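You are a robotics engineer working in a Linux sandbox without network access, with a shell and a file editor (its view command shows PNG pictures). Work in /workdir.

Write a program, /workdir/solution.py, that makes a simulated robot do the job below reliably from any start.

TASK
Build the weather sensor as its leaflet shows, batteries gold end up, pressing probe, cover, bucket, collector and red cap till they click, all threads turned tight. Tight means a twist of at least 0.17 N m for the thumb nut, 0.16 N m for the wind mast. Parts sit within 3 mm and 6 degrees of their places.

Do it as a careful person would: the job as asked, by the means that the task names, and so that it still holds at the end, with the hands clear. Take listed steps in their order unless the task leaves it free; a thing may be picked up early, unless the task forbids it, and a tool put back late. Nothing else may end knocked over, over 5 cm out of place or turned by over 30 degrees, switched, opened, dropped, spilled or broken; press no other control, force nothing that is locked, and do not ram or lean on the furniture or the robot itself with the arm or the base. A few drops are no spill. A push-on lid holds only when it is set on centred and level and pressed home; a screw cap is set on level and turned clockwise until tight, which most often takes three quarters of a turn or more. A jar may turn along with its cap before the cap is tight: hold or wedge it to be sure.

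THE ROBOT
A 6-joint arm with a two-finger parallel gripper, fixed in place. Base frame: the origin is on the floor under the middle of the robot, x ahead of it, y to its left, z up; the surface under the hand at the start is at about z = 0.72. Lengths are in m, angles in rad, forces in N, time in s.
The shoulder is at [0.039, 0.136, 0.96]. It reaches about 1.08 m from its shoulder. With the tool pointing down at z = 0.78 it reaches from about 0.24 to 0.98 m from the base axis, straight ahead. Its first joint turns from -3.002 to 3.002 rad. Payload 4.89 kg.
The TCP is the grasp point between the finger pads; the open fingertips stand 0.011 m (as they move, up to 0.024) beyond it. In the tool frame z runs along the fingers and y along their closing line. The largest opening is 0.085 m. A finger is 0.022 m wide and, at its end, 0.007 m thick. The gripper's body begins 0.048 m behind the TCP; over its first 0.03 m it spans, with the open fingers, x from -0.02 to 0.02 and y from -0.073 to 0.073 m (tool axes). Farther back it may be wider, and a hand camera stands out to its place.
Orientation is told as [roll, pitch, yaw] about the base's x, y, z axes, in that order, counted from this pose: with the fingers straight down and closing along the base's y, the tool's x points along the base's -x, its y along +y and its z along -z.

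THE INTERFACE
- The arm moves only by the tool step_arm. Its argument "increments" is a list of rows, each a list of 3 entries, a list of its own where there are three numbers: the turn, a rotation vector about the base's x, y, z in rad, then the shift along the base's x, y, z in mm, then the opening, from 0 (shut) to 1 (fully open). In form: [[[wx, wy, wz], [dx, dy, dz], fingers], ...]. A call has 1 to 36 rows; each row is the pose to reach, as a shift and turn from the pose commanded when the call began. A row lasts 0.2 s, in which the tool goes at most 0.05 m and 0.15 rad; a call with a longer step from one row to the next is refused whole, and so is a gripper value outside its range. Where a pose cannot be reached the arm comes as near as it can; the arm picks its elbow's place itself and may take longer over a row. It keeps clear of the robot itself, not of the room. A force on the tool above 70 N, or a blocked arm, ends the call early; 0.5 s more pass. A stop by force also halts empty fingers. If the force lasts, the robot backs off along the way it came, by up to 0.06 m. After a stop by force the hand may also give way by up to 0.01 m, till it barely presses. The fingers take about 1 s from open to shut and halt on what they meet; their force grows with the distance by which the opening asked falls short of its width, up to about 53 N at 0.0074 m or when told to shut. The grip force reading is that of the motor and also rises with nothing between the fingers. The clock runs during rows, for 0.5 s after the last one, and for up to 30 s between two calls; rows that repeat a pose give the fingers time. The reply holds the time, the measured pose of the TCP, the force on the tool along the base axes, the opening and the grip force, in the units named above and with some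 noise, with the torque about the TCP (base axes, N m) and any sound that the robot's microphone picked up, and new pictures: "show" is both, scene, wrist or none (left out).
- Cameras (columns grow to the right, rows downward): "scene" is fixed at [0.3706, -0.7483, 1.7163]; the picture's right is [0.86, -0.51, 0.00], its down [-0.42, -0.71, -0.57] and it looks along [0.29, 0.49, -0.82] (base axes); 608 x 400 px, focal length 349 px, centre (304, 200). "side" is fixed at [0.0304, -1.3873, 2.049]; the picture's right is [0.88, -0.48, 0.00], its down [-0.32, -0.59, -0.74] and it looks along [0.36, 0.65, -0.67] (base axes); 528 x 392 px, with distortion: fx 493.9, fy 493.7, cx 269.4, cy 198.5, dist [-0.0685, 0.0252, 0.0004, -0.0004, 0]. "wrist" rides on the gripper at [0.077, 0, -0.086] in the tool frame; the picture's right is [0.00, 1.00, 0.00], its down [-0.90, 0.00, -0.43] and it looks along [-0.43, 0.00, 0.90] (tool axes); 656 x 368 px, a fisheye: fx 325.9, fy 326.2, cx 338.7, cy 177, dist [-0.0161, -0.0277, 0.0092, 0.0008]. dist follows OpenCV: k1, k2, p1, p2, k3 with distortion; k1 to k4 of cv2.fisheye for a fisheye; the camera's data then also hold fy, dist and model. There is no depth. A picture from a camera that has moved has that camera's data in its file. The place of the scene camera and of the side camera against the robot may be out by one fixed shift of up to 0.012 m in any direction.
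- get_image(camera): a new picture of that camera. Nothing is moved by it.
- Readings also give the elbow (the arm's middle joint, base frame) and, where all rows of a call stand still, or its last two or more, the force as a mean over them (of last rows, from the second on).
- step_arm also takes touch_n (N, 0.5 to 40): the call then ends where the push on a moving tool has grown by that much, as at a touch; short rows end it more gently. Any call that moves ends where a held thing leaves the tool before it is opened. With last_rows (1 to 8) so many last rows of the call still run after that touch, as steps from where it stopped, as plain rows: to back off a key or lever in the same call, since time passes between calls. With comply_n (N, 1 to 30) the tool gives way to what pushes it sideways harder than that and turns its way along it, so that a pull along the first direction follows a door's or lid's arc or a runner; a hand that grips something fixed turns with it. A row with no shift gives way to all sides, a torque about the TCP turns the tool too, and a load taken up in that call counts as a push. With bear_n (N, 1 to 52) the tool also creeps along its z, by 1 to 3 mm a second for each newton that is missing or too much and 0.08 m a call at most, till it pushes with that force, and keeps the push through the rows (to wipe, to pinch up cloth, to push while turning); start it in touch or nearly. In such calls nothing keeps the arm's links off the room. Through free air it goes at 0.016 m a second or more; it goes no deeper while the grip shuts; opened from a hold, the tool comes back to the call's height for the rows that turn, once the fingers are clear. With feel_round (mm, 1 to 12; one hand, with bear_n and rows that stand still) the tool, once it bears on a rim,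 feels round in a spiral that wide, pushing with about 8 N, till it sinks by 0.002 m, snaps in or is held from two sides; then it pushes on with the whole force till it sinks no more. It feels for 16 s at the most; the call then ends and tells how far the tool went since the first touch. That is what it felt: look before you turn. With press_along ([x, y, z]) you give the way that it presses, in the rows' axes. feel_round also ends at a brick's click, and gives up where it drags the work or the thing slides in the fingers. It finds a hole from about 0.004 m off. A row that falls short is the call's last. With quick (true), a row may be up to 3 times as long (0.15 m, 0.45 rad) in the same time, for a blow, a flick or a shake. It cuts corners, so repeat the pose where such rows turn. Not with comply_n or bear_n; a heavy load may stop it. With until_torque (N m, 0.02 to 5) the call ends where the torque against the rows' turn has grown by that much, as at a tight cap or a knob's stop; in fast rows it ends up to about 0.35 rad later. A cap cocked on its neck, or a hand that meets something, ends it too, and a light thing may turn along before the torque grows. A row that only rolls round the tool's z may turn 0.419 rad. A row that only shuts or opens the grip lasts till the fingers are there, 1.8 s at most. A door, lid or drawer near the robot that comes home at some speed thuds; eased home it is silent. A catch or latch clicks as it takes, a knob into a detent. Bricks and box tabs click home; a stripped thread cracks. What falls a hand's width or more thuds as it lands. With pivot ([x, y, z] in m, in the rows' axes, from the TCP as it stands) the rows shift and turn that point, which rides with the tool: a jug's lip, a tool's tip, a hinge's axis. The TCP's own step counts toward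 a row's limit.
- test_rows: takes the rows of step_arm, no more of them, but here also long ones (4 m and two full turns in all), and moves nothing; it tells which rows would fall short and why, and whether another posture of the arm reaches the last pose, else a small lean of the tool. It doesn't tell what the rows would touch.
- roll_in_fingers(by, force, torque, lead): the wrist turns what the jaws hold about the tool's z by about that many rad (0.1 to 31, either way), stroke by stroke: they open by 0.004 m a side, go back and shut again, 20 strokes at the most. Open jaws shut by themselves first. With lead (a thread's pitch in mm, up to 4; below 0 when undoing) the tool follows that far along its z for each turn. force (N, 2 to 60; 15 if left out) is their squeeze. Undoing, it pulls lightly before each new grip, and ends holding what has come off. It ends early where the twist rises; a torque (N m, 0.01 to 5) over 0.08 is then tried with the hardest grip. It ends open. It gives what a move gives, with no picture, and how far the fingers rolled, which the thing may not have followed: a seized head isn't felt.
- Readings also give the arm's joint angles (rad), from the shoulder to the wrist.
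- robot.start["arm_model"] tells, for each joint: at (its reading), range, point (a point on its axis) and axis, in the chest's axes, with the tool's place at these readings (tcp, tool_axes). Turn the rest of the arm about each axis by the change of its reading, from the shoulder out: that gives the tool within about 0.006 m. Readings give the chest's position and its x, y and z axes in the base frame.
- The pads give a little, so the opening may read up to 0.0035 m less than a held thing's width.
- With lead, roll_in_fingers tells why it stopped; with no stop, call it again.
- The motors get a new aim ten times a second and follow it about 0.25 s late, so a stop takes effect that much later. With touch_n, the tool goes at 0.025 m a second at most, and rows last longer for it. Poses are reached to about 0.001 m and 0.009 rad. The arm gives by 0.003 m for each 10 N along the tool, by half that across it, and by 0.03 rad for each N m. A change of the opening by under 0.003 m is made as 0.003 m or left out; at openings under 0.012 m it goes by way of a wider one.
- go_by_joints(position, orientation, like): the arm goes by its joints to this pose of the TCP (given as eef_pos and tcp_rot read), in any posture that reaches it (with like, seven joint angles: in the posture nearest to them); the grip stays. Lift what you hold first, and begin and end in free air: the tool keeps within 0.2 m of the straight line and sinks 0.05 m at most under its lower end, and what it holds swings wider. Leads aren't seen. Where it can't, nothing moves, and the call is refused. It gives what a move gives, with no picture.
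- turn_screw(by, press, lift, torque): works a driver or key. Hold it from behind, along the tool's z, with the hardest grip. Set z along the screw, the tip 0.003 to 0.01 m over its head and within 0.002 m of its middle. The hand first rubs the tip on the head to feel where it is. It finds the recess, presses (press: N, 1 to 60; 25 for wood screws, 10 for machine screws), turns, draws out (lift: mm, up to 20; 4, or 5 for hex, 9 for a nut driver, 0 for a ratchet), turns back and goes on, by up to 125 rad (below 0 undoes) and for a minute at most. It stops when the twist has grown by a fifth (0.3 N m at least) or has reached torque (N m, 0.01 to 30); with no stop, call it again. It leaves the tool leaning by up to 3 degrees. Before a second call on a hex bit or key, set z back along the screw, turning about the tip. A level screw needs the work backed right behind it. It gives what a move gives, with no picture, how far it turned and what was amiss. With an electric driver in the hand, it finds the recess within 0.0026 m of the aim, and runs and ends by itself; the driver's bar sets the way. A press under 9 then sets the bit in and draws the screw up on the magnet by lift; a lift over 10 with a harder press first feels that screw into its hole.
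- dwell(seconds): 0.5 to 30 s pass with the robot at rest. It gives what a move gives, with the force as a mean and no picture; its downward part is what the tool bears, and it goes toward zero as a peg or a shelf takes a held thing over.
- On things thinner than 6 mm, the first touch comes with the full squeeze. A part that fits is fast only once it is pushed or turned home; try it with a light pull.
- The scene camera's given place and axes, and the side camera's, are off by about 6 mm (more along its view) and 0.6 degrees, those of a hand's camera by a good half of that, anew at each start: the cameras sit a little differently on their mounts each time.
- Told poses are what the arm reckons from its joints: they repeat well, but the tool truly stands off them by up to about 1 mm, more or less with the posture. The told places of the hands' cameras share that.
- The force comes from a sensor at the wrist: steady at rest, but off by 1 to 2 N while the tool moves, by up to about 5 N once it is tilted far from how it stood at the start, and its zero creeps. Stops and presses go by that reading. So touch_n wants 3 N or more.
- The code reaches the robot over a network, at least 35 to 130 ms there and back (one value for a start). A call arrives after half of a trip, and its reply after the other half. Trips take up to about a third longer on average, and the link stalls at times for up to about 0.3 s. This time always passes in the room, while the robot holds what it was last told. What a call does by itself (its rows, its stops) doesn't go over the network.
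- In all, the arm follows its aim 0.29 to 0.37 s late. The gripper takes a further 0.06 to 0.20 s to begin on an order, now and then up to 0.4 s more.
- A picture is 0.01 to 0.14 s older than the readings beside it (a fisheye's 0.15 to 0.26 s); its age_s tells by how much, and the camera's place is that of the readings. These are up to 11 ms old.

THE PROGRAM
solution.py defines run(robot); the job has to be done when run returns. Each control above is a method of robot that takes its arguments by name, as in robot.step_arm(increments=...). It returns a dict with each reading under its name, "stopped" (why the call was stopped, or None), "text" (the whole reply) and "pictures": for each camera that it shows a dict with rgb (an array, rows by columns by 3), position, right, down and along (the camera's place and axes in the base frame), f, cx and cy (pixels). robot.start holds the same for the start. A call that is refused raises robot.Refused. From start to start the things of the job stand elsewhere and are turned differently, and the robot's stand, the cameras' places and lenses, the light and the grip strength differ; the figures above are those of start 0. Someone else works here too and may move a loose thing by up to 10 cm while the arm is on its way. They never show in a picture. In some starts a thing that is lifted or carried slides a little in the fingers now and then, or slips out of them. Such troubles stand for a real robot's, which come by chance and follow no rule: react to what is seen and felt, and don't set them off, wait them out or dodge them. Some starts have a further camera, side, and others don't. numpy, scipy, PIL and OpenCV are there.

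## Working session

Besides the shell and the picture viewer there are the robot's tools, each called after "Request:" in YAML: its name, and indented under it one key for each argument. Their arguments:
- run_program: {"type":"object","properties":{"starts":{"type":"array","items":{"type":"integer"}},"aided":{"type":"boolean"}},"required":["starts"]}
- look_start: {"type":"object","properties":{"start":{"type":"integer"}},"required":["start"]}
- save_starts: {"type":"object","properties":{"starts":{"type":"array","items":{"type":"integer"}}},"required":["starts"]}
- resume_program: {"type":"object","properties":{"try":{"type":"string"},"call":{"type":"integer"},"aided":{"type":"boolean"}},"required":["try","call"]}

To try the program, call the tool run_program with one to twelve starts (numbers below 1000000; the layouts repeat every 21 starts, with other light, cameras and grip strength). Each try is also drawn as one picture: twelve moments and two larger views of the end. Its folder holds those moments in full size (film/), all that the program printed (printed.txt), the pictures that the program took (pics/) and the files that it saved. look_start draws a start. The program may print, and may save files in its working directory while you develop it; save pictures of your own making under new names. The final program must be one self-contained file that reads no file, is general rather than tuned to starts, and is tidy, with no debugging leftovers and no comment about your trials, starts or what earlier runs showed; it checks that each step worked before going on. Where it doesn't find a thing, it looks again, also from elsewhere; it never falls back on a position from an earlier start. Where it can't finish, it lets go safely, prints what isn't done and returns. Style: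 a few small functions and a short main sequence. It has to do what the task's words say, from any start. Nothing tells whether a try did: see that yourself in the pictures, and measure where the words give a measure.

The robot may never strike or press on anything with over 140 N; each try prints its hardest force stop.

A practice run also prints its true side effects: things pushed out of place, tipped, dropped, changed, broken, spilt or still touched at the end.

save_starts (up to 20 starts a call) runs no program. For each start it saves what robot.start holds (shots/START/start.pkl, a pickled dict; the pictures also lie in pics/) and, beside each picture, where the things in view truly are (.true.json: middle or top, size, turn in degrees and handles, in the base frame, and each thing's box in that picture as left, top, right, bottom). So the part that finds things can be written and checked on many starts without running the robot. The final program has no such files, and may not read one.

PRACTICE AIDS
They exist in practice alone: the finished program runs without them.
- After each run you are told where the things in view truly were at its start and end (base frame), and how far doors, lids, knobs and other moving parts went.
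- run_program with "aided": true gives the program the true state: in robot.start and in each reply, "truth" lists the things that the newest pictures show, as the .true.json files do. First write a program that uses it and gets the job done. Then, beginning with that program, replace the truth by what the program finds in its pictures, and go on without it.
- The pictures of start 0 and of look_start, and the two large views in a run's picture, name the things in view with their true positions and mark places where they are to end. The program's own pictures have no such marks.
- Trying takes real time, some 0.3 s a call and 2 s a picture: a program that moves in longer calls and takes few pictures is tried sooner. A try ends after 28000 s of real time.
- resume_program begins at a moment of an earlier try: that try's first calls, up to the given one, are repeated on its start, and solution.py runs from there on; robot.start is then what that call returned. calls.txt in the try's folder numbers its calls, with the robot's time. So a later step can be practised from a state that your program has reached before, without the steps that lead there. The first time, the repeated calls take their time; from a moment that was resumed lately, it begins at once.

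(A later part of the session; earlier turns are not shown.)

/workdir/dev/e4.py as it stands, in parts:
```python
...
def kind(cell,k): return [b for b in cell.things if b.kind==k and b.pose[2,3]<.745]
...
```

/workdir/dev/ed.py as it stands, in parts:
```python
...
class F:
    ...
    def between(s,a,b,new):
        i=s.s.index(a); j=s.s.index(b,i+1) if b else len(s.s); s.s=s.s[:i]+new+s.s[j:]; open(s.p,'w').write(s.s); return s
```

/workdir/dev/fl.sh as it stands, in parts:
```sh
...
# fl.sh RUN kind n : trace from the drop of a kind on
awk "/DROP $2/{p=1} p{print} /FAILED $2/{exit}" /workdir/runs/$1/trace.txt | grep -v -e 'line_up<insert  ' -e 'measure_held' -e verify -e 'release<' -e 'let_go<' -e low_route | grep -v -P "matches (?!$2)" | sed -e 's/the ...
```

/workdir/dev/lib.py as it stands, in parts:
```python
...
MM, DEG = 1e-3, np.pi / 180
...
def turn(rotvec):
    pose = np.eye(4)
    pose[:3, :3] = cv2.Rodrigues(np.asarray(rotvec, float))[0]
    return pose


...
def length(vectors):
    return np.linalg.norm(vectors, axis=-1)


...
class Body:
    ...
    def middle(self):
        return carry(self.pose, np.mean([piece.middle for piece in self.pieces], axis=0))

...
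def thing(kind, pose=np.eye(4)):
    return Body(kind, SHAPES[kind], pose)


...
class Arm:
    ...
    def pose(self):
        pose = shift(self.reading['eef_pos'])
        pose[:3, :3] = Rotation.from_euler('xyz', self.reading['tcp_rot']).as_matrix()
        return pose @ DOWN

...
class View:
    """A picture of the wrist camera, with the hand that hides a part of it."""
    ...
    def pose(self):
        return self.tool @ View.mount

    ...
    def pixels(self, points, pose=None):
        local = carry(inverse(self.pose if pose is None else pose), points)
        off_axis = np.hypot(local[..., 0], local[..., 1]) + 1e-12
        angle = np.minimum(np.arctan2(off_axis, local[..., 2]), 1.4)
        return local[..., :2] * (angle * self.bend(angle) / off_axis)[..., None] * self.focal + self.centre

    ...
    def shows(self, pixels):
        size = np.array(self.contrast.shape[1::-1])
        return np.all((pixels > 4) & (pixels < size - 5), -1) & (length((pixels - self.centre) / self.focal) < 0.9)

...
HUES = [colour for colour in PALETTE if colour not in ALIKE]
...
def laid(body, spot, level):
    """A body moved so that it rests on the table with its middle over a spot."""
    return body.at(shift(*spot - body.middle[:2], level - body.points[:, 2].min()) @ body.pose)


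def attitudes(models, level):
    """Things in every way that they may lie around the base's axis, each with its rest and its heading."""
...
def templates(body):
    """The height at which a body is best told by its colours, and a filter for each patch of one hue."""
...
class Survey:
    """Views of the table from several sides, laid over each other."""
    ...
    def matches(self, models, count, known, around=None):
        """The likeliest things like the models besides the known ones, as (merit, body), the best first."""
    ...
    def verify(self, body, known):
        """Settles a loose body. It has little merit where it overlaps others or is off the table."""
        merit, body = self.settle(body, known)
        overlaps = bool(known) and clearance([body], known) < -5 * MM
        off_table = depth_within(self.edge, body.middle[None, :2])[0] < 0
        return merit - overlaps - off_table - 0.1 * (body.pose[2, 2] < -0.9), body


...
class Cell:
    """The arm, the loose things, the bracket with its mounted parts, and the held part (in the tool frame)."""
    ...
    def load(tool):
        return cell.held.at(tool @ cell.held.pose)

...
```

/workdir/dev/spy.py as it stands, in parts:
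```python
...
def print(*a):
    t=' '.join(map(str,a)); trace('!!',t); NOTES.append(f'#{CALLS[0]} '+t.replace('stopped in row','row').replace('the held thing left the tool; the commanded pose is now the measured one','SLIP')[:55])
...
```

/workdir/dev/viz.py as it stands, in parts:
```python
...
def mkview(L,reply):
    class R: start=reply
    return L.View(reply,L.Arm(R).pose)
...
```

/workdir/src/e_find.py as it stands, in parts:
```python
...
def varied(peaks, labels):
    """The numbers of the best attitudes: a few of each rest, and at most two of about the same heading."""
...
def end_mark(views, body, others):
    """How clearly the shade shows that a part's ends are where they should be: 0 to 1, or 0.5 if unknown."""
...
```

```bash
cd /workdir; grep -n -e 'fit insert' -e '^!!' -e '^==' -e 'fit find_bracket' -e 'foot' runs/024_start80/trace.txt | cut -c1-150; echo; for s in 64 66 70 73 75 76 77 78 79; do echo -n "$s: "; grep 'fit insert' runs/024_start$s/trace.txt | sed 's/.*q=\([0-9.]*\).*/\1/' | tr '\n' ' '; echo; done; cat dev/showlog.py
```

```text
3:  fit find_bracket bracket q=0.86 moved [6.1, -2.2, 0.0, 0.0, 0.0, 0.1] pic 16 mount [ 70.5  -1.1 -79.6]
22:== 0 probe at call 56 real 397s cpu 66s rss 460
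78:  fit insert bracket q=0.83 moved [0.1, -0.3, 0.0, 0.0, 0.0, 0.1] pic 47
88:   foot True [-0.9, -0.3, 4.3, -0.3, -1.2, -0.1]
93:== 1 plate at call 130 real 594s cpu 77s rss 460
107:  fit insert bracket q=0.49 moved [-0.6, -0.2, 0.0, 0.0, 0.0, -0.2] pic 51
113:   foot True [0.1, 0.1, 5.0, -0.2, 0.1, 0.3]
117:== 2 plate at call 147 real 635s cpu 78s rss 460
131:  fit insert bracket q=0.45 moved [0.3, 0.2, 0.0, 0.0, 0.0, 0.1] pic 55
132:!! plate: the bracket is not where it was
146:  fit find_bracket bracket q=0.80 moved [0.0, 0.1, 0.0, 0.0, 0.0, 0.0] pic 74 mount [ 71.3  -1.6 -80.1]
162:== 2 plate at call 203 real 810s cpu 138s rss 475
170:!! plate: stopped in row 2: the held thing left the tool; the commanded pose is now the measured one
174:  fit find_bracket bracket q=0.84 moved [-0.1, 0.0, 0.0, 0.0, 0.0, 0.0] pic 92 mount [ 71.3  -1.6 -80.1]
192:== 2 plate at call 255 real 997s cpu 196s rss 475
206:  fit insert bracket q=0.39 moved [0.4, -0.6, 0.0, 0.0, 0.0, 0.2] pic 99
207:!! plate: the bracket is not where it was
214:  fit find_bracket bracket q=0.81 moved [0.1, 0.0, 0.0, 0.0, 0.0, 0.0] pic 116 mount [ 71.3  -1.6 -80.1]
233:== 2 plate at call 311 real 1197s cpu 264s rss 475
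247:  fit insert bracket q=0.32 moved [-0.2, -0.5, 0.0, 0.0, 0.0, 0.1] pic 123
248:!! plate: the bracket is not where it was
262:  fit find_bracket bracket q=0.83 moved [0.0, -0.0, 0.0, 0.0, 0.0, -0.0] pic 142 mount [ 71.3  -1.6 -80.1]
278:== 2 plate at call 363 real 1350s cpu 327s rss 475
292:  fit insert bracket q=0.45 moved [-0.4, -0.5, 0.0, 0.0, 0.0, -0.1] pic 145
293:!! plate: the bracket is not where it was
307:  fit find_bracket bracket q=0.81 moved [-0.0, 0.1, 0.0, 0.0, 0.0, -0.0] pic 162 mount [ 71.3  -1.6 -80.1]
323:== 2 plate at call 412 real 1507s cpu 384s rss 475
337:  fit insert bracket q=0.36 moved [0.9, -0.6, 0.0, 0.0, 0.0, 0.3] pic 165
338:!! plate: the bracket is not where it was
351:!! Not done: plate, plate, plate, plate, roof, nut, nut, battery, battery, battery, cover, bucket, collector, guard, mast, vane, rotor, cap
352:== end  at call 429 real 1564s cpu 386s rss 475

64: 0.82 0.44 0.56 0.55 0.55 0.63 0.63 0.60 0.87 0.89 0.88 0.82 0.73 0.66 0.88 0.91 0.92 0.83 0.82 0.90 0.87 
66: 0.54 0.55 0.49 0.67 0.65 0.57 0.65 0.91 0.87 0.75 0.78 0.48 0.61 0.67 0.69 0.65 0.55 0.91 0.88 0.85 0.77 0.75 0.86 0.81 0.79 0.70 0.88 
70: 0.81 0.61 0.59 0.62 0.62 0.68 0.62 0.86 0.93 0.93 0.89 0.81 0.58 0.92 0.95 0.91 0.94 0.87 0.90 0.85 
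73: 0.79 0.62 0.49 0.64 0.69 0.68 0.64 0.95 0.87 0.95 0.84 0.65 0.71 0.77 0.88 0.88 0.86 0.80 0.91 0.88 
75: 0.81 0.57 0.55 0.59 0.55 0.62 0.54 0.91 0.86 0.92 0.91 0.70 0.61 0.84 0.92 0.94 0.86 0.85 0.82 0.90 
76: 0.88 0.77 0.75 0.79 0.73 0.74 0.73 0.96 0.92 0.90 0.88 0.79 0.72 0.83 0.88 0.89 0.89 0.87 0.91 0.87 
77: 0.87 0.64 0.73 0.72 0.70 0.65 0.76 0.89 0.90 0.92 0.87 0.87 0.57 0.92 0.92 0.94 0.96 0.84 0.94 0.94 
78: 0.69 0.48 0.49 0.58 0.50 0.50 0.59 0.60 0.64 0.64 0.61 0.54 0.59 0.64 0.66 0.59 0.64 0.68 0.61 0.62 0.64 0.64 0.62 0.63 0.56 0.62 0.62 0.54 0.60 0.54 0.57 0.80 0.87 0.80 0.86 0.60 0.61 0.74 0.87 0.80 0.76 0.65 0.86 0.83 
79: 0.77 0.64 0.55 0.71 0.72 0.69 0.69 0.85 0.90 0.94 0.82 0.81 0.57 0.90 0.89 0.94 0.81 0.84 0.95 0.89 
import sys,pickle; sys.path[:0]=['/workdir','/workdir/dev']
import lib as L, cam as K, viz, numpy as np, cv2
from lib import *
class Lazy(dict):
    def __getitem__(s,k):
        v=dict.__getitem__(s,k); return cv2.imdecode(v,1) if k=='rgb' else v
def load(run):
    log=pickle.load(open(f'/workdir/runs/{run}/log.pkl','rb')).get('log',[])
    if not log:
        f=open(f'/workdir/runs/{run}/views.pkl','rb')
        while f.peek(1): log.append(pickle.load(f))
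    for e in log:
        for n,p in e['reply']['pictures'].items(): e['reply']['pictures'][n]=Lazy(p)
    for e in log:
        if abs(e['mount'][:3,3]).max()<.02: e['mount']=inverse(viz.mkview(L,log[0]['reply']).tool)@camera_pose(log[0]['reply']['pictures']['wrist'])@e['mount']
    return log
if __name__=='__main__':
    log=load(sys.argv[1]); full='full' in sys.argv; raw='raw' in sys.argv
    sel=[]
    for a in sys.argv[2:]:
        if ':' in a: sel+=list(range(len(log)))[slice(*[int(x) if x else None for x in a.split(':')])]
        elif a.lstrip('-').isdigit(): sel.append(int(a))
    ims=[];lab=[]
    for i in sel:
        e=log[i]; View.mount=e['mount']; v=viz.mkview(L,e['reply']); T=[thing(k,p) for k,p in e['things'] if k not in('stand','leaflet','block')]
        if e['held']: T=[thing(e['held'][0],v.tool@e['held'][1])]+T
        at=carry(v.tool,np.array([0,0,.055])); T=[] if raw else T
        ims.append(viz.overlay(L,v,T,at=at,w=656,h=368,s=1) if full else viz.overlay(L,v,T,at=at,w=300,h=250,s=1.3 if len(sel)>6 else 1.7)); lab.append(f"{i} #{e['call']} {e['tag'][5:]}")
    K.sheet(ims,2 if full else 4 if len(sel)>6 else 3,'/workdir/v/a.png',lab)
```

```bash
cd /workdir; python dev/showlog.py 024_start80 51 55 99 123 full
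```

```text
(no output)
```

View /workdir/v/a.png

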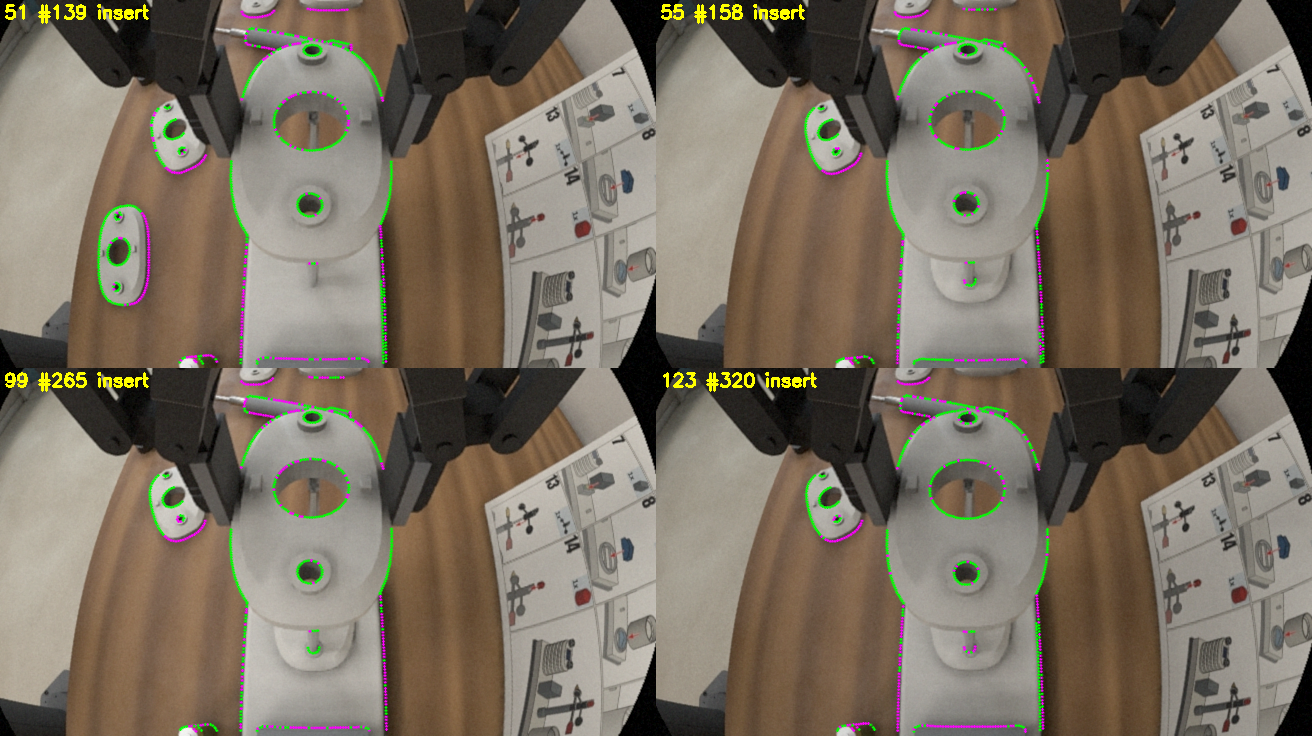

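```bash
cd /workdir; grep -e 'fit insert' -e '^!!' -e '^==' -e 'foot' -e 'feel_round' -e 'fit seize plate' runs/024_start78/trace.txt | sed -e 's/the tool went since the first touch/went/; s/stopped in row [0-9]*: //; s/ Tz=[-0-9.]*//; s/{.bear_n.: 8, .feel_round.: 3}//; s/slide_home<insert//' | awk '/== 1 plate/{p=1} p' | cut -c1-200 | head -75
```

```text
== 1 plate at call 126 real 586s cpu 81s rss 460
  fit seize plate q=0.38 moved [0.2, 0.4, -0.0, -0.0, -0.0, -0.0] pic 50
  fit insert bracket q=0.48 moved [-0.4, 0.4, 0.0, 0.0, 0.0, 0.0] pic 51
  #143   t=329 (781.6,-385.1,116.1) F=[2.0, -2.0, 1.9] w=56.0 g=43 went: [-0.0016, 0.0002, 0.0] it sank and bears again, or is held from two sides
   foot False [-1.0, -0.2, 54.1, -0.6, -0.3, 0.6]
  fit insert bracket q=0.49 moved [0.3, -0.5, 0.0, 0.0, 0.0, 0.1] pic 52
  #149   t=345 (781.2,-385.1,116.0) F=[1.9, -1.1, 2.0] w=56.0 g=43 went: [-0.0018, 0.0005, 0.0] it sank and bears again, or is held from two sides
   foot False [-1.5, 0.2, 54.0, -0.2, -0.7, 0.0]
  fit insert bracket q=0.58 moved [-0.0, 0.0, 0.0, 0.0, 0.0, 0.1] pic 53
  #156   t=362 (781.2,-385.2,116.0) F=[1.8, -0.4, 1.6] w=56.0 g=43 went: [-0.0021, 0.0004, -0.0001] it sank and bears again, or is held from two sides
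   foot False [-1.3, -0.1, 53.9, -0.4, -0.8, -0.1]
  fit insert bracket q=0.50 moved [0.1, -0.1, 0.0, 0.0, 0.0, -0.0] pic 54
  #163   t=380 (781.3,-385.2,116.1) F=[1.5, 0.3, 1.9] w=56.0 g=44 went: [-0.0019, 0.0003, 0.0] it sank and bears again, or is held from two sides
   foot False [-1.4, 0.1, 54.0, -0.1, -0.7, 0.1]
!! plate: the plate does not go on
== 1 plate at call 208 real 859s cpu 143s rss 475
  fit seize plate q=0.35 moved [0.7, 0.5, 0.0, -0.0, 0.0, 0.1] pic 75
  fit insert bracket q=0.50 moved [-0.3, -0.1, 0.0, 0.0, 0.0, 0.0] pic 76
  #226   t=521 (782.7,-385.6,115.9) F=[0.9, -0.7, 3.1] w=56.0 g=42 went: [-0.0001, 0.0002, -0.0354] it sank and bears again, or is held from two sides
  #228   t=529 (781.3,-385.0,115.8) F=[1.2, -0.1, 0.7] w=56.0 g=42 went: [-0.0017, 0.0005, 0.0] it sank and bears again, or is held from two sides
   foot False [-1.5, 0.1, 53.7, -0.9, 0.0, -0.1]
  fit insert bracket q=0.59 moved [-0.2, -0.0, 0.0, 0.0, 0.0, -0.0] pic 77
  #235   t=546 (781.8,-385.6,115.8) F=[1.3, -0.9, 2.2] w=56.0 g=43 went: [-0.0014, -0.0008, 0.0001] it sank and bears again, or is held from two sides
   foot False [-0.8, -0.3, 53.9, 0.4, -0.8, -0.4]
  fit insert bracket q=0.60 moved [0.1, -0.1, 0.0, 0.0, 0.0, 0.1] pic 78
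  #245   t=566 (781.9,-385.5,116.0) F=[1.2, 0.1, 1.6] w=56.0 g=43 went: [-0.0013, -0.0008, 0.0001] it sank and bears again, or is held from two sides
   foot False [-0.8, -0.4, 54.1, 0.3, -0.5, -0.2]
  fit insert bracket q=0.64 moved [-0.0, 0.2, 0.0, 0.0, 0.0, -0.1] pic 79
  #253   t=585 (781.7,-385.2,116.1) F=[0.9, 0.3, -0.1] w=56.0 g=42 went: [-0.0016, -0.0001, 0.0] it sank and bears again, or is held from two sides
   foot False [-0.9, -0.4, 54.2, -0.3, -1.0, -0.8]
!! plate: the plate does not go on
== 1 plate at call 326 real 1259s cpu 215s rss 475
  fit seize plate q=0.81 moved [-0.3, 0.7, -0.0, -0.0, 0.0, 0.0] pic 113
  fit insert bracket q=0.64 moved [-0.6, 0.3, 0.0, 0.0, 0.0, 0.0] pic 114
   foot True [-0.3, -0.1, 5.1, -0.1, 0.1, -0.1]
== 2 plate at call 341 real 1293s cpu 216s rss 475
  fit seize plate q=0.81 moved [0.1, 1.0, -0.0, -0.0, 0.0, 0.0] pic 117
  fit insert bracket q=0.61 moved [0.1, 0.0, 0.0, 0.0, 0.0, 0.0] pic 118
   foot True [0.2, -0.0, -0.2, -0.0, 0.0, 0.3]
== 3 plate at call 356 real 1325s cpu 217s rss 475
!! plate: the plate is not where it was
== 3 plate at call 420 real 1529s cpu 287s rss 475
  fit seize plate q=0.36 moved [-0.1, 0.5, -0.0, -0.0, 0.0, 0.1] pic 151
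  fit insert bracket q=0.54 moved [-0.3, 0.6, 0.0, 0.0, 0.0, -0.0] pic 152
  #434   t=1042 (781.3,-385.6,115.4) F=[2.3, 0.6, 1.1] w=56.0 g=42 went: [-0.0021, 0.0, 0.0] it sank and bears again, or is held from two sides
   foot False [-1.6, -0.5, 23.8, 0.1, -0.5, 0.5]
  fit insert bracket q=0.59 moved [0.1, -0.2, 0.0, 0.0, 0.0, 0.1] pic 153
  #440   t=1058 (781.1,-385.2,115.4) F=[1.9, 0.7, -0.1] w=56.0 g=43 went: [-0.0019, 0.0001, 0.0] it sank and bears again, or is held from two sides
   foot False [-1.7, -0.2, 23.8, 0.1, -0.6, -0.0]
  fit insert bracket q=0.64 moved [-0.3, -0.1, 0.0, 0.0, 0.0, 0.1] pic 154
  #446   t=1074 (781.5,-385.3,115.7) F=[2.0, 0.2, 0.7] w=56.0 g=42 went: [-0.0017, -0.0003, 0.0] it sank and bears again, or is held from two sides
   foot False [-1.0, -0.4, 24.1, -0.1, -0.5, 0.3]
  fit insert bracket q=0.66 moved [0.5, -0.1, 0.0, 0.0, 0.0, -0.0] pic 155
  #453   t=1091 (781.4,-385.1,115.5) F=[1.6, -0.1, 1.1] w=56.0 g=43 went: [-0.002, 0.0003, 0.0] it sank and bears again, or is held from two sides
   foot False [-1.6, -0.1, 23.9, -0.2, -0.4, -0.0]
!! plate: the plate does not go on
== 3 plate at call 517 real 1825s cpu 356s rss 475
  fit seize plate q=0.36 moved [0.4, 0.5, -0.0, 0.0, -0.0, -0.0] pic 184
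  fit insert bracket q=0.59 moved [-0.4, 0.1, 0.0, 0.0, 0.0, 0.1] pic 185
  #531   t=1285 (781.0,-385.7,115.9) F=[1.9, -0.8, 1.4] w=56.0 g=43 went: [-0.0018, 0.0003, 0.0001] it sank and bears again, or is held from two sides
   foot False [-1.2, -0.3, 23.6, -0.3, -0.3, 0.4]
  fit insert bracket q=0.64 moved [0.0, 0.0, 0.0, 0.0, 0.0, -0.0] pic 186
  #538   t=1302 (780.9,-385.7,116.1) F=[1.8, 0.2, 1.5] w=56.0 g=43 went: [-0.002, -0.0001, 0.0] it sank and bears again, or is held from two sides
   foot False [-1.3, -0.2, 23.9, -0.0, -0.5, 0.5]
  fit insert bracket q=0.68 moved [-0.1, -0.3, 0.0, 0.0, 0.0, -0.0] pic 187
  #546   t=1320 (780.7,-385.6,116.0) F=[1.9, -0.2, 1.2] w=56.0 g=43 went: [-0.0019, 0.0004, 0.0] it sank and bears again, or is held from two sides
   foot False [-1.5, 0.1, 23.8, -0.1, -0.6, 0.1]
  fit insert bracket q=0.61 moved [0.2, 0.0, 0.0, 0.0, 0.0, -0.0] pic 188
  #552   t=1336 (780.9,-385.4,116.1) F=[2.7, -1.2, 1.2] w=56.0 g=43 went: [-0.0022, 0.0001, 0.0] it sank and bears again, or is held from two sides
   foot False [-1.4, 0.2, 24.0, -0.3, -0.8, 0.1]
!! plate: the plate does not go on
== 3 plate at call 608 real 2163s cpu 421s rss 475
  fit seize plate q=0.36 moved [0.3, 0.9, 0.0, 0.0, 0.0, -0.1] pic 214
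  fit insert bracket q=0.62 moved [-0.2, 0.0, 0.0, 0.0, 0.0, 0.1] pic 215
  #623   t=1518 (780.6,-385.6,115.9) F=[1.2, -0.4, 1.1] w=56.0 g=42 went: [-0.0016, 0.0004, 0.0] it sank and bears again, or is held from two sides
```

```bash
cd /workdir; grep -e 'matches plate' -e 'matches roof' -e '^!!' -e '^==' -e 'approach plate' -e 'approach roof' -e 'inspected plate' -e 'inspected roof' runs/024_start78/trace.txt | sed "s/[(']//g" | cut -c1-210 | head -48; python dev/showlog.py 024_start78 49 50 51 113 full raw
```

```text
  matches plate [p, 1.45, 681, -268, 1), p, 1.41, 716, -164, 1), p, 1.38, 815, -231, 1), p, 1.32, 915, -309, 1), p, 1.25, 891, -2, 1), p, 1.19, 997, -151, 1)]
  matches roof [, 0.96, 995, -151, -1)]
== 0 probe at call 56 real 401s cpu 68s rss 460
== 1 plate at call 126 real 586s cpu 81s rss 460
  fit approach plate q=0.55 moved [0.1, -0.4, 0.0, 0.0, 0.0, -0.4] pic 49
!! plate: the plate does not go on
  matches plate [p, 1.47, 681, -267, 1), p, 1.41, 716, -164, 1), p, 1.32, 815, -230, 1), p, 1.29, 892, -2, 1), p, 1.28, 915, -308, 1), p, 1.27, 997, -151, 1)]
  matches roof [, 1.03, 995, -151, -1)]
== 1 plate at call 208 real 859s cpu 143s rss 475
  fit approach plate q=0.57 moved [-0.0, -0.6, 0.0, 0.0, 0.0, -0.1] pic 74
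!! plate: the plate does not go on
  matches plate [p, 1.43, 681, -268, 1), p, 1.37, 716, -164, 1), p, 1.32, 815, -230, 1), p, 1.3, 997, -151, 1), p, 1.29, 891, -2, 1), p, 1.27, 915, -309, 1)]
  matches roof [, 1.26, 912, -307, -1)]
  matches plate [, 1.41, 997, -151, 1)]
  inspected plate [997.0, -151.0, 729.0] [0.0, 0.0, 1.0] pic 100 []
  matches roof [, 1.49, 915, -309, 1)]
  inspected roof [915.0, -309.0, 729.0] [-0.0, 0.0, 1.0] pic 107 []
== 1 plate at call 326 real 1259s cpu 215s rss 475
  fit approach plate q=0.83 moved [-0.1, 0.4, 0.0, 0.0, 0.0, -0.1] pic 112
== 2 plate at call 341 real 1293s cpu 216s rss 475
  fit approach plate q=0.79 moved [-0.1, -0.3, 0.0, 0.0, 0.0, -0.8] pic 116
== 3 plate at call 356 real 1325s cpu 217s rss 475
  fit approach plate q=0.03 moved [-0.4, 0.4, 0.0, 0.0, 0.0, 2.2] pic 120
!! plate: the plate is not where it was
  matches plate [p, 1.41, 708, -226, 1), p, 1.32, 915, -309, 1), p, 1.3, 892, -2, 1), p, 1.28, 997, -151, 1)]
  matches roof [, 0.98, 996, -151, -1)]
  matches plate [, 1.35, 708, -226, 1)]
  inspected plate [708.0, -226.0, 729.0] [0.0, 0.0, 1.0] pic 141 []
  matches plate [, 1.1, 915, -309, 1)]
  inspected plate [915.0, -309.0, 729.0] [0.0, 0.0, 1.0] pic 145 []
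  matches roof [, 0.81, 997, -152, -1), , -0.38, 1012, -93, -1), , -0.4, 1045, -128, -1), , -0.4, 997, -210, -1), , -0.41, 955, -145, -1), , -0.49, 1035, -181, -1)]
  inspected roof [997.0, -151.0, 729.0] [-0.0, 0.0, 1.0] pic 149 []
== 3 plate at call 420 real 1529s cpu 287s rss 475
  fit approach plate q=0.52 moved [-0.3, -0.4, 0.0, 0.0, 0.0, 0.2] pic 150
!! plate: the plate does not go on
  matches plate [p, 1.31, 708, -226, 1), p, 1.29, 997, -151, 1), p, 1.29, 915, -308, 1), p, 1.27, 891, -2, 1)]
  matches roof [, 1.05, 890, -2, -1)]
  matches plate [, 1.44, 997, -151, 1)]
  inspected plate [997.0, -151.0, 729.0] [0.0, 0.0, 1.0] pic 178 []
  matches roof [, 0.82, 891, -2, -1), , -0.23, 892, 55, -1), , -0.34, 843, -13, -1), , -0.34, 886, -58, -1), , -0.39, 943, 11, -1), , -0.42, 765, -38, -1)]
  inspected roof [891.0, -2.0, 729.0] [-0.0, 0.0, 1.0] pic 182 []
== 3 plate at call 517 real 1825s cpu 356s rss 475
  fit approach plate q=0.53 moved [-0.1, -0.6, 0.0, 0.0, 0.0, -0.7] pic 183
!! plate: the plate does not go on
  matches plate [p, 1.39, 708, -226, 1), p, 1.31, 997, -151, 1), p, 1.28, 914, -308, 1), p, 1.24, 891, -2, 1)]
  matches roof [, 1.08, 890, -3, -1)]
== 3 plate at call 608 real 2163s cpu 421s rss 475
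  fit approach plate q=0.56 moved [0.1, -0.4, 0.0, 0.0, 0.0, -0.3] pic 213
```

View /workdir/v/a.png

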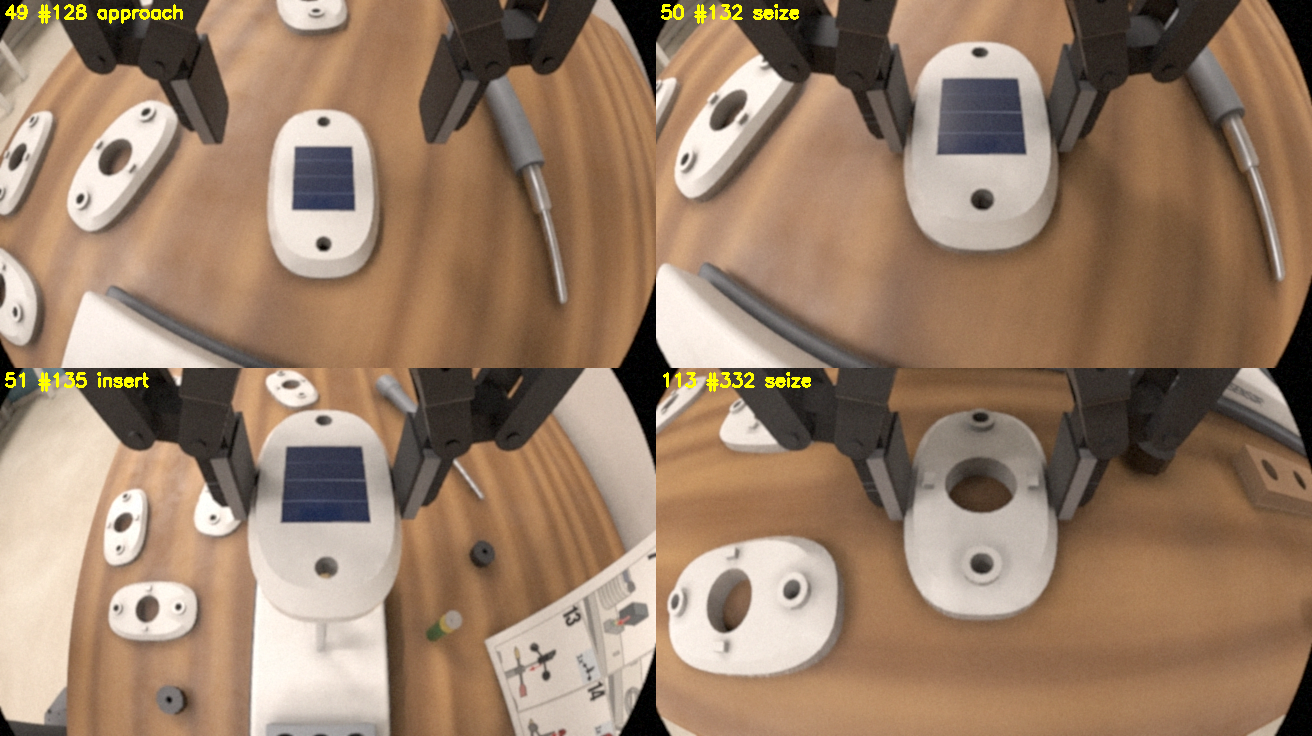

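```bash
cd /workdir/dev; cat r1.py | head -20; cat > s2.py <<'E'
"""plate against roof in the first survey of runs"""
from r1 import *
import time
def first_survey(run):
    log=load(run); chk=pickle.load(open(f'/workdir/runs/{run}/log.pkl','rb'))['check']; call=min(chk); c=chk[call]
    cell=Cell(R); View.mount=c['mount']; vars(cell).update(c['rest']); cell.built=[thing(*t) for t in c['built']]; cell.loose=[thing(*t) for t in c['loose']]
    V=[viz.mkview(L,e['reply']) for e in log if e['call']<=call and len(e['things'])==1]
    return cell,Survey(V,cell.level,cell.edge)
if __name__=='__main__':
  for run in sys.argv[1:]:
    cell,S=first_survey(run); out=[]
    for b in cell.loose:
        if b.kind in('plate','roof'):
            O=[o for o in cell.built+cell.loose if o is not b]
            m=[S.verify(laid(thing(k,turn(np.arctan2(b.pose[1,0],b.pose[0,0])*Z)),b.middle[:2],cell.level),O)[0] for k in('plate','roof')]
            out.append((round(m[1]-m[0],2),b))
    out.sort(key=lambda o:-o[0]); b=out[0][1]; top=np.r_[b.middle[:2],cell.level+.0137]
    sh=[s[int(p[1]),int(p[0]),:-1]/255 for v,s in zip(S.views,S.shares) if v.shows(p:=v.pixels(top)) and s[int(p[1]),int(p[0]),-1]>200]
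    print(run,[(float(d),b.kind[0]) for d,b in out],{h:round(float(x),2) for h,x in zip(HUES,np.mean(sh,0)) if x>.08},flush=True)
E
ls ../runs | grep -c start; timeout 550 python s2.py $(ls ../runs | grep -e ^024 -e ^023 -e ^020)
```

```text
import sys; sys.path[:0]=['/workdir','/workdir/dev']
from showlog import *
class R: start=pickle.load(open('/workdir/shots/0/start.pkl','rb'))
def cell_at(run,i):
    log=load(run); e=log[i]; cell=Cell(R); View.mount=e['mount']; T=[thing(*t) for t in e['things'][1:]]
    c=list(pickle.load(open(f'/workdir/runs/{run}/log.pkl','rb'))['check'].values())[0]; vars(cell).update(c['rest'])
    cell.built,cell.loose=T[:1],T[1:]; cell.arm.note(e['reply']); return cell,e
if __name__=='__main__':
    cell,e=cell_at('020_start8',107)
    print([(w.yaw,joints_for(w.tool)[5].round(3)) for w in mounting_ways(cell,thing('battery',STEPS[11].seat(cell)))])
    cell,e=cell_at('020_start6',100); cell.loose.append(thing('cover',shift(.34,-.38,.72)@turn(108.1*DEG*Z)))
    for p in ((333.8,-382,27.3),(285.3,-396.7,69.7),(249.2,-407.9,102.2)):
        tool=cell.arm.pose; tool[:3,3]=np.array(p)*MM+.72*Z; j=joints_for(tool); print(p,j)
        if j is not None:
            f,r=robot_at(j,.085); print([round(clearance([b],[STAND],.1)*1e3) for b in f+r])
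90
020_start0 [(0.3, 'r'), (-0.35, 'p'), (-0.37, 'p'), (-0.37, 'p'), (-0.38, 'p'), (-0.41, 'p')] {'navy': 0.96}
020_start11 [(0.24, 'r'), (-0.32, 'p'), (-0.33, 'p'), (-0.35, 'p'), (-0.36, 'p'), (-0.39, 'p')] {'navy': 0.95}
020_start18 [(0.27, 'r'), (-0.32, 'p'), (-0.35, 'p'), (-0.37, 'p'), (-0.37, 'p'), (-0.38, 'p')] {'white': 0.16, 'navy': 0.81, 'mixed': 0.1}
020_start2 [(0.3, 'r'), (-0.37, 'p'), (-0.37, 'p'), (-0.37, 'p'), (-0.38, 'p'), (-0.42, 'p')] {'navy': 0.97}
020_start20 [(0.32, 'r'), (-0.3, 'p'), (-0.36, 'p'), (-0.37, 'p'), (-0.37, 'p'), (-0.38, 'p')] {'navy': 0.92}
020_start4 [(0.31, 'r'), (-0.34, 'p'), (-0.38, 'p'), (-0.39, 'p'), (-0.4, 'p'), (-0.41, 'p')] {'navy': 0.96}
020_start5 [(0.35, 'r'), (-0.34, 'p'), (-0.36, 'p'), (-0.39, 'p'), (-0.39, 'p'), (-0.4, 'p')] {'navy': 0.95}
020_start6 [(0.3, 'r'), (-0.34, 'p'), (-0.35, 'p'), (-0.37, 'p'), (-0.38, 'p'), (-0.39, 'p')] {'navy': 0.95}
020_start8 [(0.33, 'r'), (-0.36, 'p'), (-0.37, 'p'), (-0.38, 'p'), (-0.39, 'p'), (-0.41, 'p')] {'navy': 0.98}
020_start9 [(0.3, 'r'), (-0.36, 'p'), (-0.36, 'p'), (-0.4, 'p'), (-0.42, 'p'), (-0.44, 'p')] {'navy': 0.96}
023_start43 [(0.29, 'r'), (-0.37, 'p'), (-0.39, 'p'), (-0.39, 'p'), (-0.4, 'p'), (-0.41, 'p')] {'navy': 0.87}
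023_start44 [(0.37, 'r'), (-0.4, 'p'), (-0.41, 'p'), (-0.42, 'p'), (-0.42, 'p'), (-0.44, 'p')] {'navy': 0.96}
023_start46 [(0.32, 'r'), (-0.39, 'p'), (-0.39, 'p'), (-0.39, 'p'), (-0.4, 'p'), (-0.42, 'p')] {'navy': 0.96}
023_start47 [(0.29, 'r'), (-0.36, 'p'), (-0.36, 'p'), (-0.37, 'p'), (-0.39, 'p'), (-0.42, 'p')] {'navy': 0.96}
023_start49 [(0.35, 'r'), (-0.35, 'p'), (-0.38, 'p'), (-0.39, 'p'), (-0.4, 'p'), (-0.4, 'p')] {'navy': 0.96}
023_start50 [(0.29, 'r'), (-0.33, 'p'), (-0.35, 'p'), (-0.36, 'p'), (-0.38, 'p'), (-0.39, 'p')] {'navy': 0.98}
023_start55 [(0.25, 'r'), (-0.31, 'p'), (-0.33, 'p'), (-0.34, 'p'), (-0.34, 'p'), (-0.38, 'p')] {'navy': 0.96}
023_start61 [(0.26, 'r'), (-0.31, 'p'), (-0.31, 'p'), (-0.33, 'p'), (-0.37, 'p'), (-0.4, 'p')] {'navy': 0.91}
024_start64 [(0.25, 'r'), (-0.36, 'p'), (-0.36, 'p'), (-0.37, 'p'), (-0.37, 'p'), (-0.41, 'p')] {'navy': 0.96}
024_start66 [(0.32, 'r'), (-0.31, 'p'), (-0.36, 'p'), (-0.38, 'p'), (-0.39, 'p'), (-0.42, 'p')] {'navy': 0.96}
024_start70 [(0.29, 'r'), (-0.34, 'p'), (-0.36, 'p'), (-0.38, 'p'), (-0.38, 'p'), (-0.41, 'p')] {'navy': 0.96}
024_start73 [(0.27, 'r'), (-0.32, 'p'), (-0.36, 'p'), (-0.36, 'p'), (-0.36, 'p'), (-0.38, 'p')] {'navy': 0.96}
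024_start75 [(0.32, 'r'), (-0.35, 'p'), (-0.35, 'p'), (-0.38, 'p'), (-0.38, 'p'), (-0.4, 'p')] {'navy': 0.9}
024_start76 [(0.32, 'r'), (-0.36, 'p'), (-0.36, 'p'), (-0.39, 'p'), (-0.39, 'p'), (-0.42, 'p')] {'navy': 0.94}
024_start77 [(0.34, 'r'), (-0.38, 'p'), (-0.39, 'p'), (-0.41, 'p'), (-0.42, 'p'), (-0.43, 'p')] {'navy': 0.96}
024_start78 [(0.21, 'p'), (-0.29, 'p'), (-0.31, 'r'), (-0.34, 'p'), (-0.34, 'p'), (-0.35, 'p')] {'navy': 0.96}
024_start79 [(0.27, 'r'), (-0.31, 'p'), (-0.33, 'p'), (-0.34, 'p'), (-0.34, 'p'), (-0.35, 'p')] {'navy': 0.94}
024_start80 [(0.31, 'r'), (-0.33, 'p'), (-0.36, 'p'), (-0.37, 'p'), (-0.37, 'p'), (-0.42, 'p')] {'navy': 0.98}
```

```bash
cd /workdir/dev; cat > s3.py <<'E'
from s2 import *
cell,S=first_survey(sys.argv[1]); known=cell.built+[b for b in cell.loose if b.kind in('leaflet','collector')]
v=Survey.verify; va=varied
def verify(s,b,k):
    r=v(s,b,k)
    if length(b.middle[:2]-(.915,-.309))<.04: print(' ',b.kind,round(b.pose[2,2]),(b.middle*1e3).round(),round(np.arctan2(b.pose[1,0],b.pose[0,0])/DEG),'->',round(r[0],2),(r[1].middle*1e3).round(),round(np.arctan2(r[1].pose[1,0],r[1].pose[0,0])/DEG))
    return r
Survey.verify=verify
def vv(p,l):
    print({k:round(float(max(x for x,y in zip(p,l) if y[0]==k)),2) for k in dict.fromkeys(y[0] for y in l)}); return va(p,l)
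L.varied=vv
print([(b.kind,round(m,2),(b.middle*1e3).round()) for m,b in S.matches([thing('plate'),thing('roof')],6,known)])
for k in('plate','roof'):
    for (lab,yaw),b in attitudes([thing(k)],cell.level):
        if yaw==60: h,f=templates(b); print(lab,round(h,4),[HUES[i] for i,_ in f])
E
timeout 200 python s3.py 024_start78
```

```text
{('plate', (0, 0)): 0.86, ('plate', (180, 0)): 0.82, ('roof', (0, 0)): -0.0, ('roof', (180, 0)): 0.79}
{('plate', (0, 0)): 0.84, ('plate', (180, 0)): 0.81, ('roof', (0, 0)): 0.0, ('roof', (180, 0)): 0.78}
{('plate', (0, 0)): 0.83, ('plate', (180, 0)): 0.8, ('roof', (0, 0)): 0.0, ('roof', (180, 0)): 0.77}
{('plate', (0, 0)): 0.82, ('plate', (180, 0)): 0.8, ('roof', (0, 0)): 0.0, ('roof', (180, 0)): 0.76}
{('plate', (0, 0)): 0.8, ('plate', (180, 0)): 0.79, ('roof', (0, 0)): 0.0, ('roof', (180, 0)): 0.75}
{('plate', (0, 0)): 0.8, ('plate', (180, 0)): 0.77, ('roof', (0, 0)): 0.43, ('roof', (180, 0)): 0.72}
  plate 1 [ 916. -308.  729.] 60 -> 1.32 [ 915. -309.  729.] 60
  plate -1 [ 913. -305.  728.] 60 -> 1.04 [ 912. -306.  728.] 60
  plate 1 [ 916. -308.  729.] 45 -> 1.29 [ 915. -309.  729.] 60
  plate -1 [ 913. -308.  728.] 45 -> 1.04 [ 912. -306.  728.] 59
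  roof -1 [ 916. -308.  727.] 60 -> 1.18 [ 912. -306.  727.] 60
  roof -1 [ 916. -308.  727.] 45 -> 1.18 [ 912. -306.  727.] 60
  plate 1 [ 919. -311.  729.] 90 -> 1.15 [ 917. -310.  729.] 64
  plate -1 [ 916. -308.  728.] 90 -> 0.97 [ 911. -307.  728.] 63
  roof -1 [ 919. -311.  727.] 90 -> 0.76 [ 917. -310.  727.] 77
  plate 1 [ 919. -314.  729.] 15 -> 0.56 [ 916. -315.  729.] 17
  plate -1 [ 916. -311.  728.] 15 -> 0.49 [ 917. -311.  728.] 25
  plate -1 [ 919. -308.  728.] 105 -> 0.46 [ 919. -307.  728.] 101
  plate 1 [ 922. -308.  729.] 105 -> 0.67 [ 921. -307.  729.] 95
[('plate', np.float64(1.45), array([ 681., -268.,  729.])), ('plate', np.float64(1.41), array([ 716., -164.,  729.])), ('plate', np.float64(1.38), array([ 815., -231.,  729.])), ('plate', np.float64(1.32), array([ 915., -309.,  729.])), ('plate', np.float64(1.25), array([891.,  -2., 729.])), ('plate', np.float64(1.19), array([ 997., -151.,  729.]))]
('plate', (0, 0)) 0.7267 ['white']
('plate', (180, 0)) 0.7302 ['white']
('roof', (0, 0)) 0.7279 ['white', 'navy']
('roof', (180, 0)) 0.728 ['white']
```

```bash
cd /workdir; PYTHONPATH=dev python - <<'E'
from ed import F
F('e').between('def varied(peaks, labels):','def end_mark(','''def varied(peaks, labels):
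    """The numbers of the attitudes worth trying: the best of each rest, and good ones of several headings."""
    chosen = []
    for number in np.argsort(-peaks)[:np.sum(peaks > 0.25 * peaks.max())]:
        rest, yaw = labels[number]
        turns = [abs((labels[i][1] - yaw + 180) % 360 - 180) for i in chosen if labels[i][0] == rest]
        if not turns or peaks[number] > 0.6 * peaks.max() and len(turns) < 6 and np.sum(np.less(turns, 40)) < 2:
            chosen.append(number)
    return chosen


''')
E
grep -n -A13 'def varied' src/e_find.py; cat dev/ed.py; awk '/== 9 battery/{p=1} p' runs/024_start78/trace.txt | grep -v -e '^  #' -e measure_held -e low_route -e verify -e hollow -e 'fit insert' -e foot -e 'fit confirm' -e 'fit seize' -e find_bracket| grep -v -P 'matches (?!battery|guard|mast)' | sed "s/[(']//g" | cut -c1-160 | head -90
```

```text
102:def varied(peaks, labels):
103-    """The numbers of the attitudes worth trying: the best of each rest, and good ones of several headings."""
104-    chosen = []
105-    for number in np.argsort(-peaks)[:np.sum(peaks > 0.25 * peaks.max())]:
106-        rest, yaw = labels[number]
107-        turns = [abs((labels[i][1] - yaw + 180) % 360 - 180) for i in chosen if labels[i][0] == rest]
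108-        if not turns or peaks[number] > 0.6 * peaks.max() and len(turns) < 6 and np.sum(np.less(turns, 40)) < 2:
109-            chosen.append(number)
110-    return chosen
111-
112-
113-def end_mark(views, body, others):
114-    """How clearly the shade shows that a part's ends are where they should be: 0 to 1, or 0.5 if unknown."""
115-    sums = []
"""tiny edit helper"""
class F:
    def __init__(s,name):
        import glob; s.p=glob.glob(f'/workdir/src/{name}_*.py')[0] if len(name)==1 else name; s.s=open(s.p).read()
    def r(s,a,b):
        assert s.s.count(a)==1,(s.s.count(a),a); s.s=s.s.replace(a,b); open(s.p,'w').write(s.s); return s
    def between(s,a,b,new):
        i=s.s.index(a); j=s.s.index(b,i+1) if b else len(s.s); s.s=s.s[:i]+new+s.s[j:]; open(s.p,'w').write(s.s); return s
== 9 battery at call 926 real 3705s cpu 577s rss 475
 pick battery r=0.905 up=1 lean=0 open=34 hold=14
  fit approach battery q=0.66 moved [0.3, -1.2, 0.0, 0.0, 0.0, -0.0] pic 309
== 10 battery at call 942 real 3733s cpu 578s rss 475
 pick battery r=0.901 up=1 lean=0 open=34 hold=14
  fit approach battery q=0.69 moved [0.3, -0.6, 0.0, 0.0, 0.0, -0.0] pic 313
== 11 battery at call 957 real 3760s cpu 579s rss 475
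!! battery: no battery is to be seen
  matches mast [, 1.37, 1038, -342, 0)]
  matches guard [, 1.19, 465, -863, 1)]
  matches battery [, 0.67, 467, -480, 1), , -0.13, 494, -468, 0), , -0.26, 496, -487, 0), , -0.32, 448, -503, 0), , -0.33, 469, -511, 0), , -0.4, 443, -459, 0)]
  matches battery [, 0.67, 467, -480, 1), , -0.13, 494, -468, 0), , -0.26, 496, -487, 0), , -0.32, 448, -503, 0), , -0.33, 469, -511, 0), , -0.4, 443, -459, 0)]
  matches battery [, 0.82, 467, -480, 1), , -0.0, 490, -462, 0), , -0.08, 496, -487, 0), , -0.11, 451, -491, 0), , -0.17, 446, -459, 0), , -0.31, 464, -511, 0)]
  inspected battery [467.0, -480.0, 757.0] [0.0, 0.0, 1.0] pic 337 []
== 11 battery at call 1002 real 3923s cpu 656s rss 475
 pick battery r=0.629 up=1 lean=0 open=34 hold=14
  fit approach battery q=0.62 moved [0.2, 0.3, 0.0, 0.0, 0.0, -0.0] pic 338
== 12 cover at call 1019 real 3964s cpu 657s rss 475
  inspected cover [351.0, -782.0, 738.0] [0.63, 0.78, 0.0] pic 345 []
 pick cover r=0.835 up=0 lean=40 open=85 hold=73.4
  fit approach cover q=0.66 moved [0.3, -0.5, 0.0, 0.0, -0.0, 0.4] pic 346
  set_down cover 260.0,-760.0,1.1) [81.3, -0.0, 0.0]
  inspected cover [257.0, -759.0, 735.0] [0.0, 0.0, 1.0] pic 352 []
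 pick cover r=0.784 up=1 lean=0 open=85 hold=73.4
  fit approach cover q=0.65 moved [0.3, 0.6, 0.0, 0.0, 0.0, 0.5] pic 353
== 13 bucket at call 1067 real 4100s cpu 675s rss 475
  inspected bucket [468.0, -371.0, 732.0] [-0.67, 0.74, 0.0] pic 360 []
 pick bucket r=0.551 up=0 lean=40 open=72 hold=52
  fit approach bucket q=0.53 moved [0.2, -0.1, 0.0, 0.0, -0.0, 0.1] pic 361
  set_down bucket 620.0,-300.0,1.0) [122.1, 0.0, 0.0]
  inspected bucket [620.0, -299.0, 735.0] [0.0, 0.0, 1.0] pic 367 []
 pick bucket r=0.635 up=1 lean=0 open=42 hold=22
  fit approach bucket q=0.56 moved [-0.6, 0.5, 0.0, 0.0, 0.0, -0.2] pic 368
== 14 collector at call 1116 real 4214s cpu 685s rss 475
 pick collector r=0.860 up=1 lean=0 open=24 hold=4
  fit approach collector q=0.93 moved [0.1, -0.7, 0.0, 0.0, 0.0, -0.0] pic 372
== 15 guard at call 1138 real 4272s cpu 686s rss 475
 pick guard r=0.953 up=1 lean=15 open=85 hold=77.6
  fit approach guard q=0.90 moved [-0.1, -1.3, 0.0, 0.0, 0.0, 0.0] pic 376
!! guard: the guard is not properly in the fingers
  matches mast [, 1.38, 1038, -343, 0)]
  matches guard [, 1.22, 467, -866, 1)]
  matches guard [, 1.4, 467, -867, 1)]
  inspected guard [467.0, -867.0, 729.0] [0.0, 0.0, 1.0] pic 397 []
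== 15 guard at call 1189 real 4417s cpu 729s rss 477
 pick guard r=0.957 up=1 lean=15 open=85 hold=77.6
  fit approach guard q=0.85 moved [0.1, -0.1, 0.0, 0.0, 0.0, 0.0] pic 398
  set_down guard 640.0,-300.0,1.0) [20.0, 0.0, 0.0]
  matches guard [, 1.34, 640, -299, 1)]
  inspected guard [640.0, -299.0, 729.0] [0.0, 0.0, 1.0] pic 404 []
 pick guard r=0.652 up=1 lean=0 open=34 hold=14
  fit approach guard q=0.88 moved [0.1, -0.1, 0.0, 0.0, 0.0, 0.0] pic 405
== 16 mast at call 1226 real 4496s cpu 734s rss 477
  matches mast [, 1.32, 1039, -343, 0)]
  inspected mast [1039.0, -343.0, 733.0] [-0.43, -0.9, -0.03] pic 411 []
 drag mast 1044.6,-313.7,52.0) [132.1, 42.0, 180.0] [-107.  119.]
  fit approach mast q=0.45 moved [-0.7, 0.5, 0.0, -0.0, -0.0, 0.3] pic 412
  matches mast [, 0.5, 1066, -262, 0), , 0.0, 1015, -341, 0), , -0.15, 1015, -321, 0), , -0.15, 1048, -230, 0), , -0.38, 1047, -186, 0), , -0.5, 1018, -172, 1)]
  propped mast 1.11 1080.1,-241.3,16.1) [147.6, 77.0, -98.9] pic 416
  inspected mast [1038.0, -337.0, 732.0] [-0.4, -0.91, -0.03] pic 416 []
 drag mast 1042.9,-308.0,51.3) [132.4, 42.0, 180.0] [-108.  118.]
  fit approach mast q=0.56 moved [0.4, -0.8, 0.0, -0.0, -0.0, 0.2] pic 417
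  matches mast [, 0.46, 1064, -253, 0), , 0.28, 1020, -341, 0), , 0.05, 1020, -321, 0), , -0.26, 1042, -214, 0), , -0.26, 1069, -186, 0), , -0.49, 1019, -171, 1
  propped mast 1.27 1079.3,-235.0,16.0) [158.6, -51.2, -93.5] pic 421
  inspected mast [1036.0, -331.0, 732.0] [-0.41, -0.91, -0.04] pic 421 []
 drag mast 1041.7,-301.5,51.0) [132.7, 42.0, -180.0] [-109.  118.]
  fit approach mast q=0.55 moved [0.5, -0.2, 0.0, -0.0, -0.0, 0.1] pic 422
  matches mast [, 0.57, 1025, -327, 0), , 0.5, 1065, -244, 0), , -0.22, 1069, -181, 0), , -0.3, 1029, -267, 0), , -0.51, 1018, -164, 1), , -0.53, 996, -192, 0)]
  inspected mast [1031.0, -323.0, 733.0] [-0.42, -0.9, -0.03] pic 426 []
 drag mast 1039.5,-299.1,53.1) [163.0, 30.0, 180.0] [-109.  117.]
  fit approach mast q=0.52 moved [0.5, 3.3, 0.0, -0.0, -0.0, 0.1] pic 427
  matches mast [, 0.39, 1059, -239, 0), , 0.03, 1008, -330, 0), , -0.22, 1030, -245, 0), , -0.41, 1014, -236, 0), , -0.5, 1017, -160, 1), , -0.51, 1001, -184, 0
  propped mast 1.14 1076.8,-222.5,15.5) [-27.0, -42.1, 92.6] pic 431
  inspected mast [1032.0, -317.0, 732.0] [-0.43, -0.9, -0.03] pic 431 []
 drag mast 1040.7,-293.4,51.9) [163.3, 30.0, 180.0] [-110.  116.]
  fit approach mast q=0.59 moved [0.7, 1.0, 0.0, -0.0, -0.0, 0.3] pic 432
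  matches mast [, 0.49, 1059, -230, 0), , -0.1, 1045, -202, 0), , -0.1, 999, -317, 0), , -0.17, 1004, -291, 0), , -0.28, 1056, -162, 0), , -0.49, 1012, -147, 1)
  propped mast 1.24 1071.8,-211.1,16.2) [158.5, -51.3, -93.7] pic 436
  inspected mast [1028.0, -307.0, 732.0] [-0.41, -0.91, -0.04] pic 436 []
 drag mast 1036.6,-282.5,52.3) [163.9, 30.0, 180.0] [-111.  115.]
  fit approach mast q=0.62 moved [-0.2, -0.3, 0.0, -0.0, -0.0, 0.4] pic 437
  matches mast [, 0.44, 1057, -222, 0), , -0.14, 1039, -194, 0), , -0.19, 995, -303, 0), , -0.22, 1003, -283, 0), , -0.33, 1046, -148, 0), , -0.48, 1012, -146, 
  propped mast 1.15 1070.5,-204.3,16.5) [-23.0, 34.6, 92.8] pic 441
  inspected mast [1027.0, -300.0, 732.0] [-0.42, -0.91, -0.04] pic 441 []
 drag mast 1035.1,-275.6,52.5) [164.2, 30.0, 180.0] [-106.   30.]
  fit approach mast q=0.62 moved [-0.3, 0.1, 0.0, -0.0, -0.0, 0.3] pic 442
  matches mast [, 1.15, 1016, -297, 0)]
  inspected mast [1016.0, -297.0, 733.0] [-0.4, -0.92, -0.03] pic 446 []
 drag mast 1023.8,-273.1,53.1) [164.2, 30.0, -180.0] [-106.   30.]
  fit approach mast q=0.61 moved [0.8, -0.5, 0.0, 0.0, 0.0, -0.6] pic 447
```

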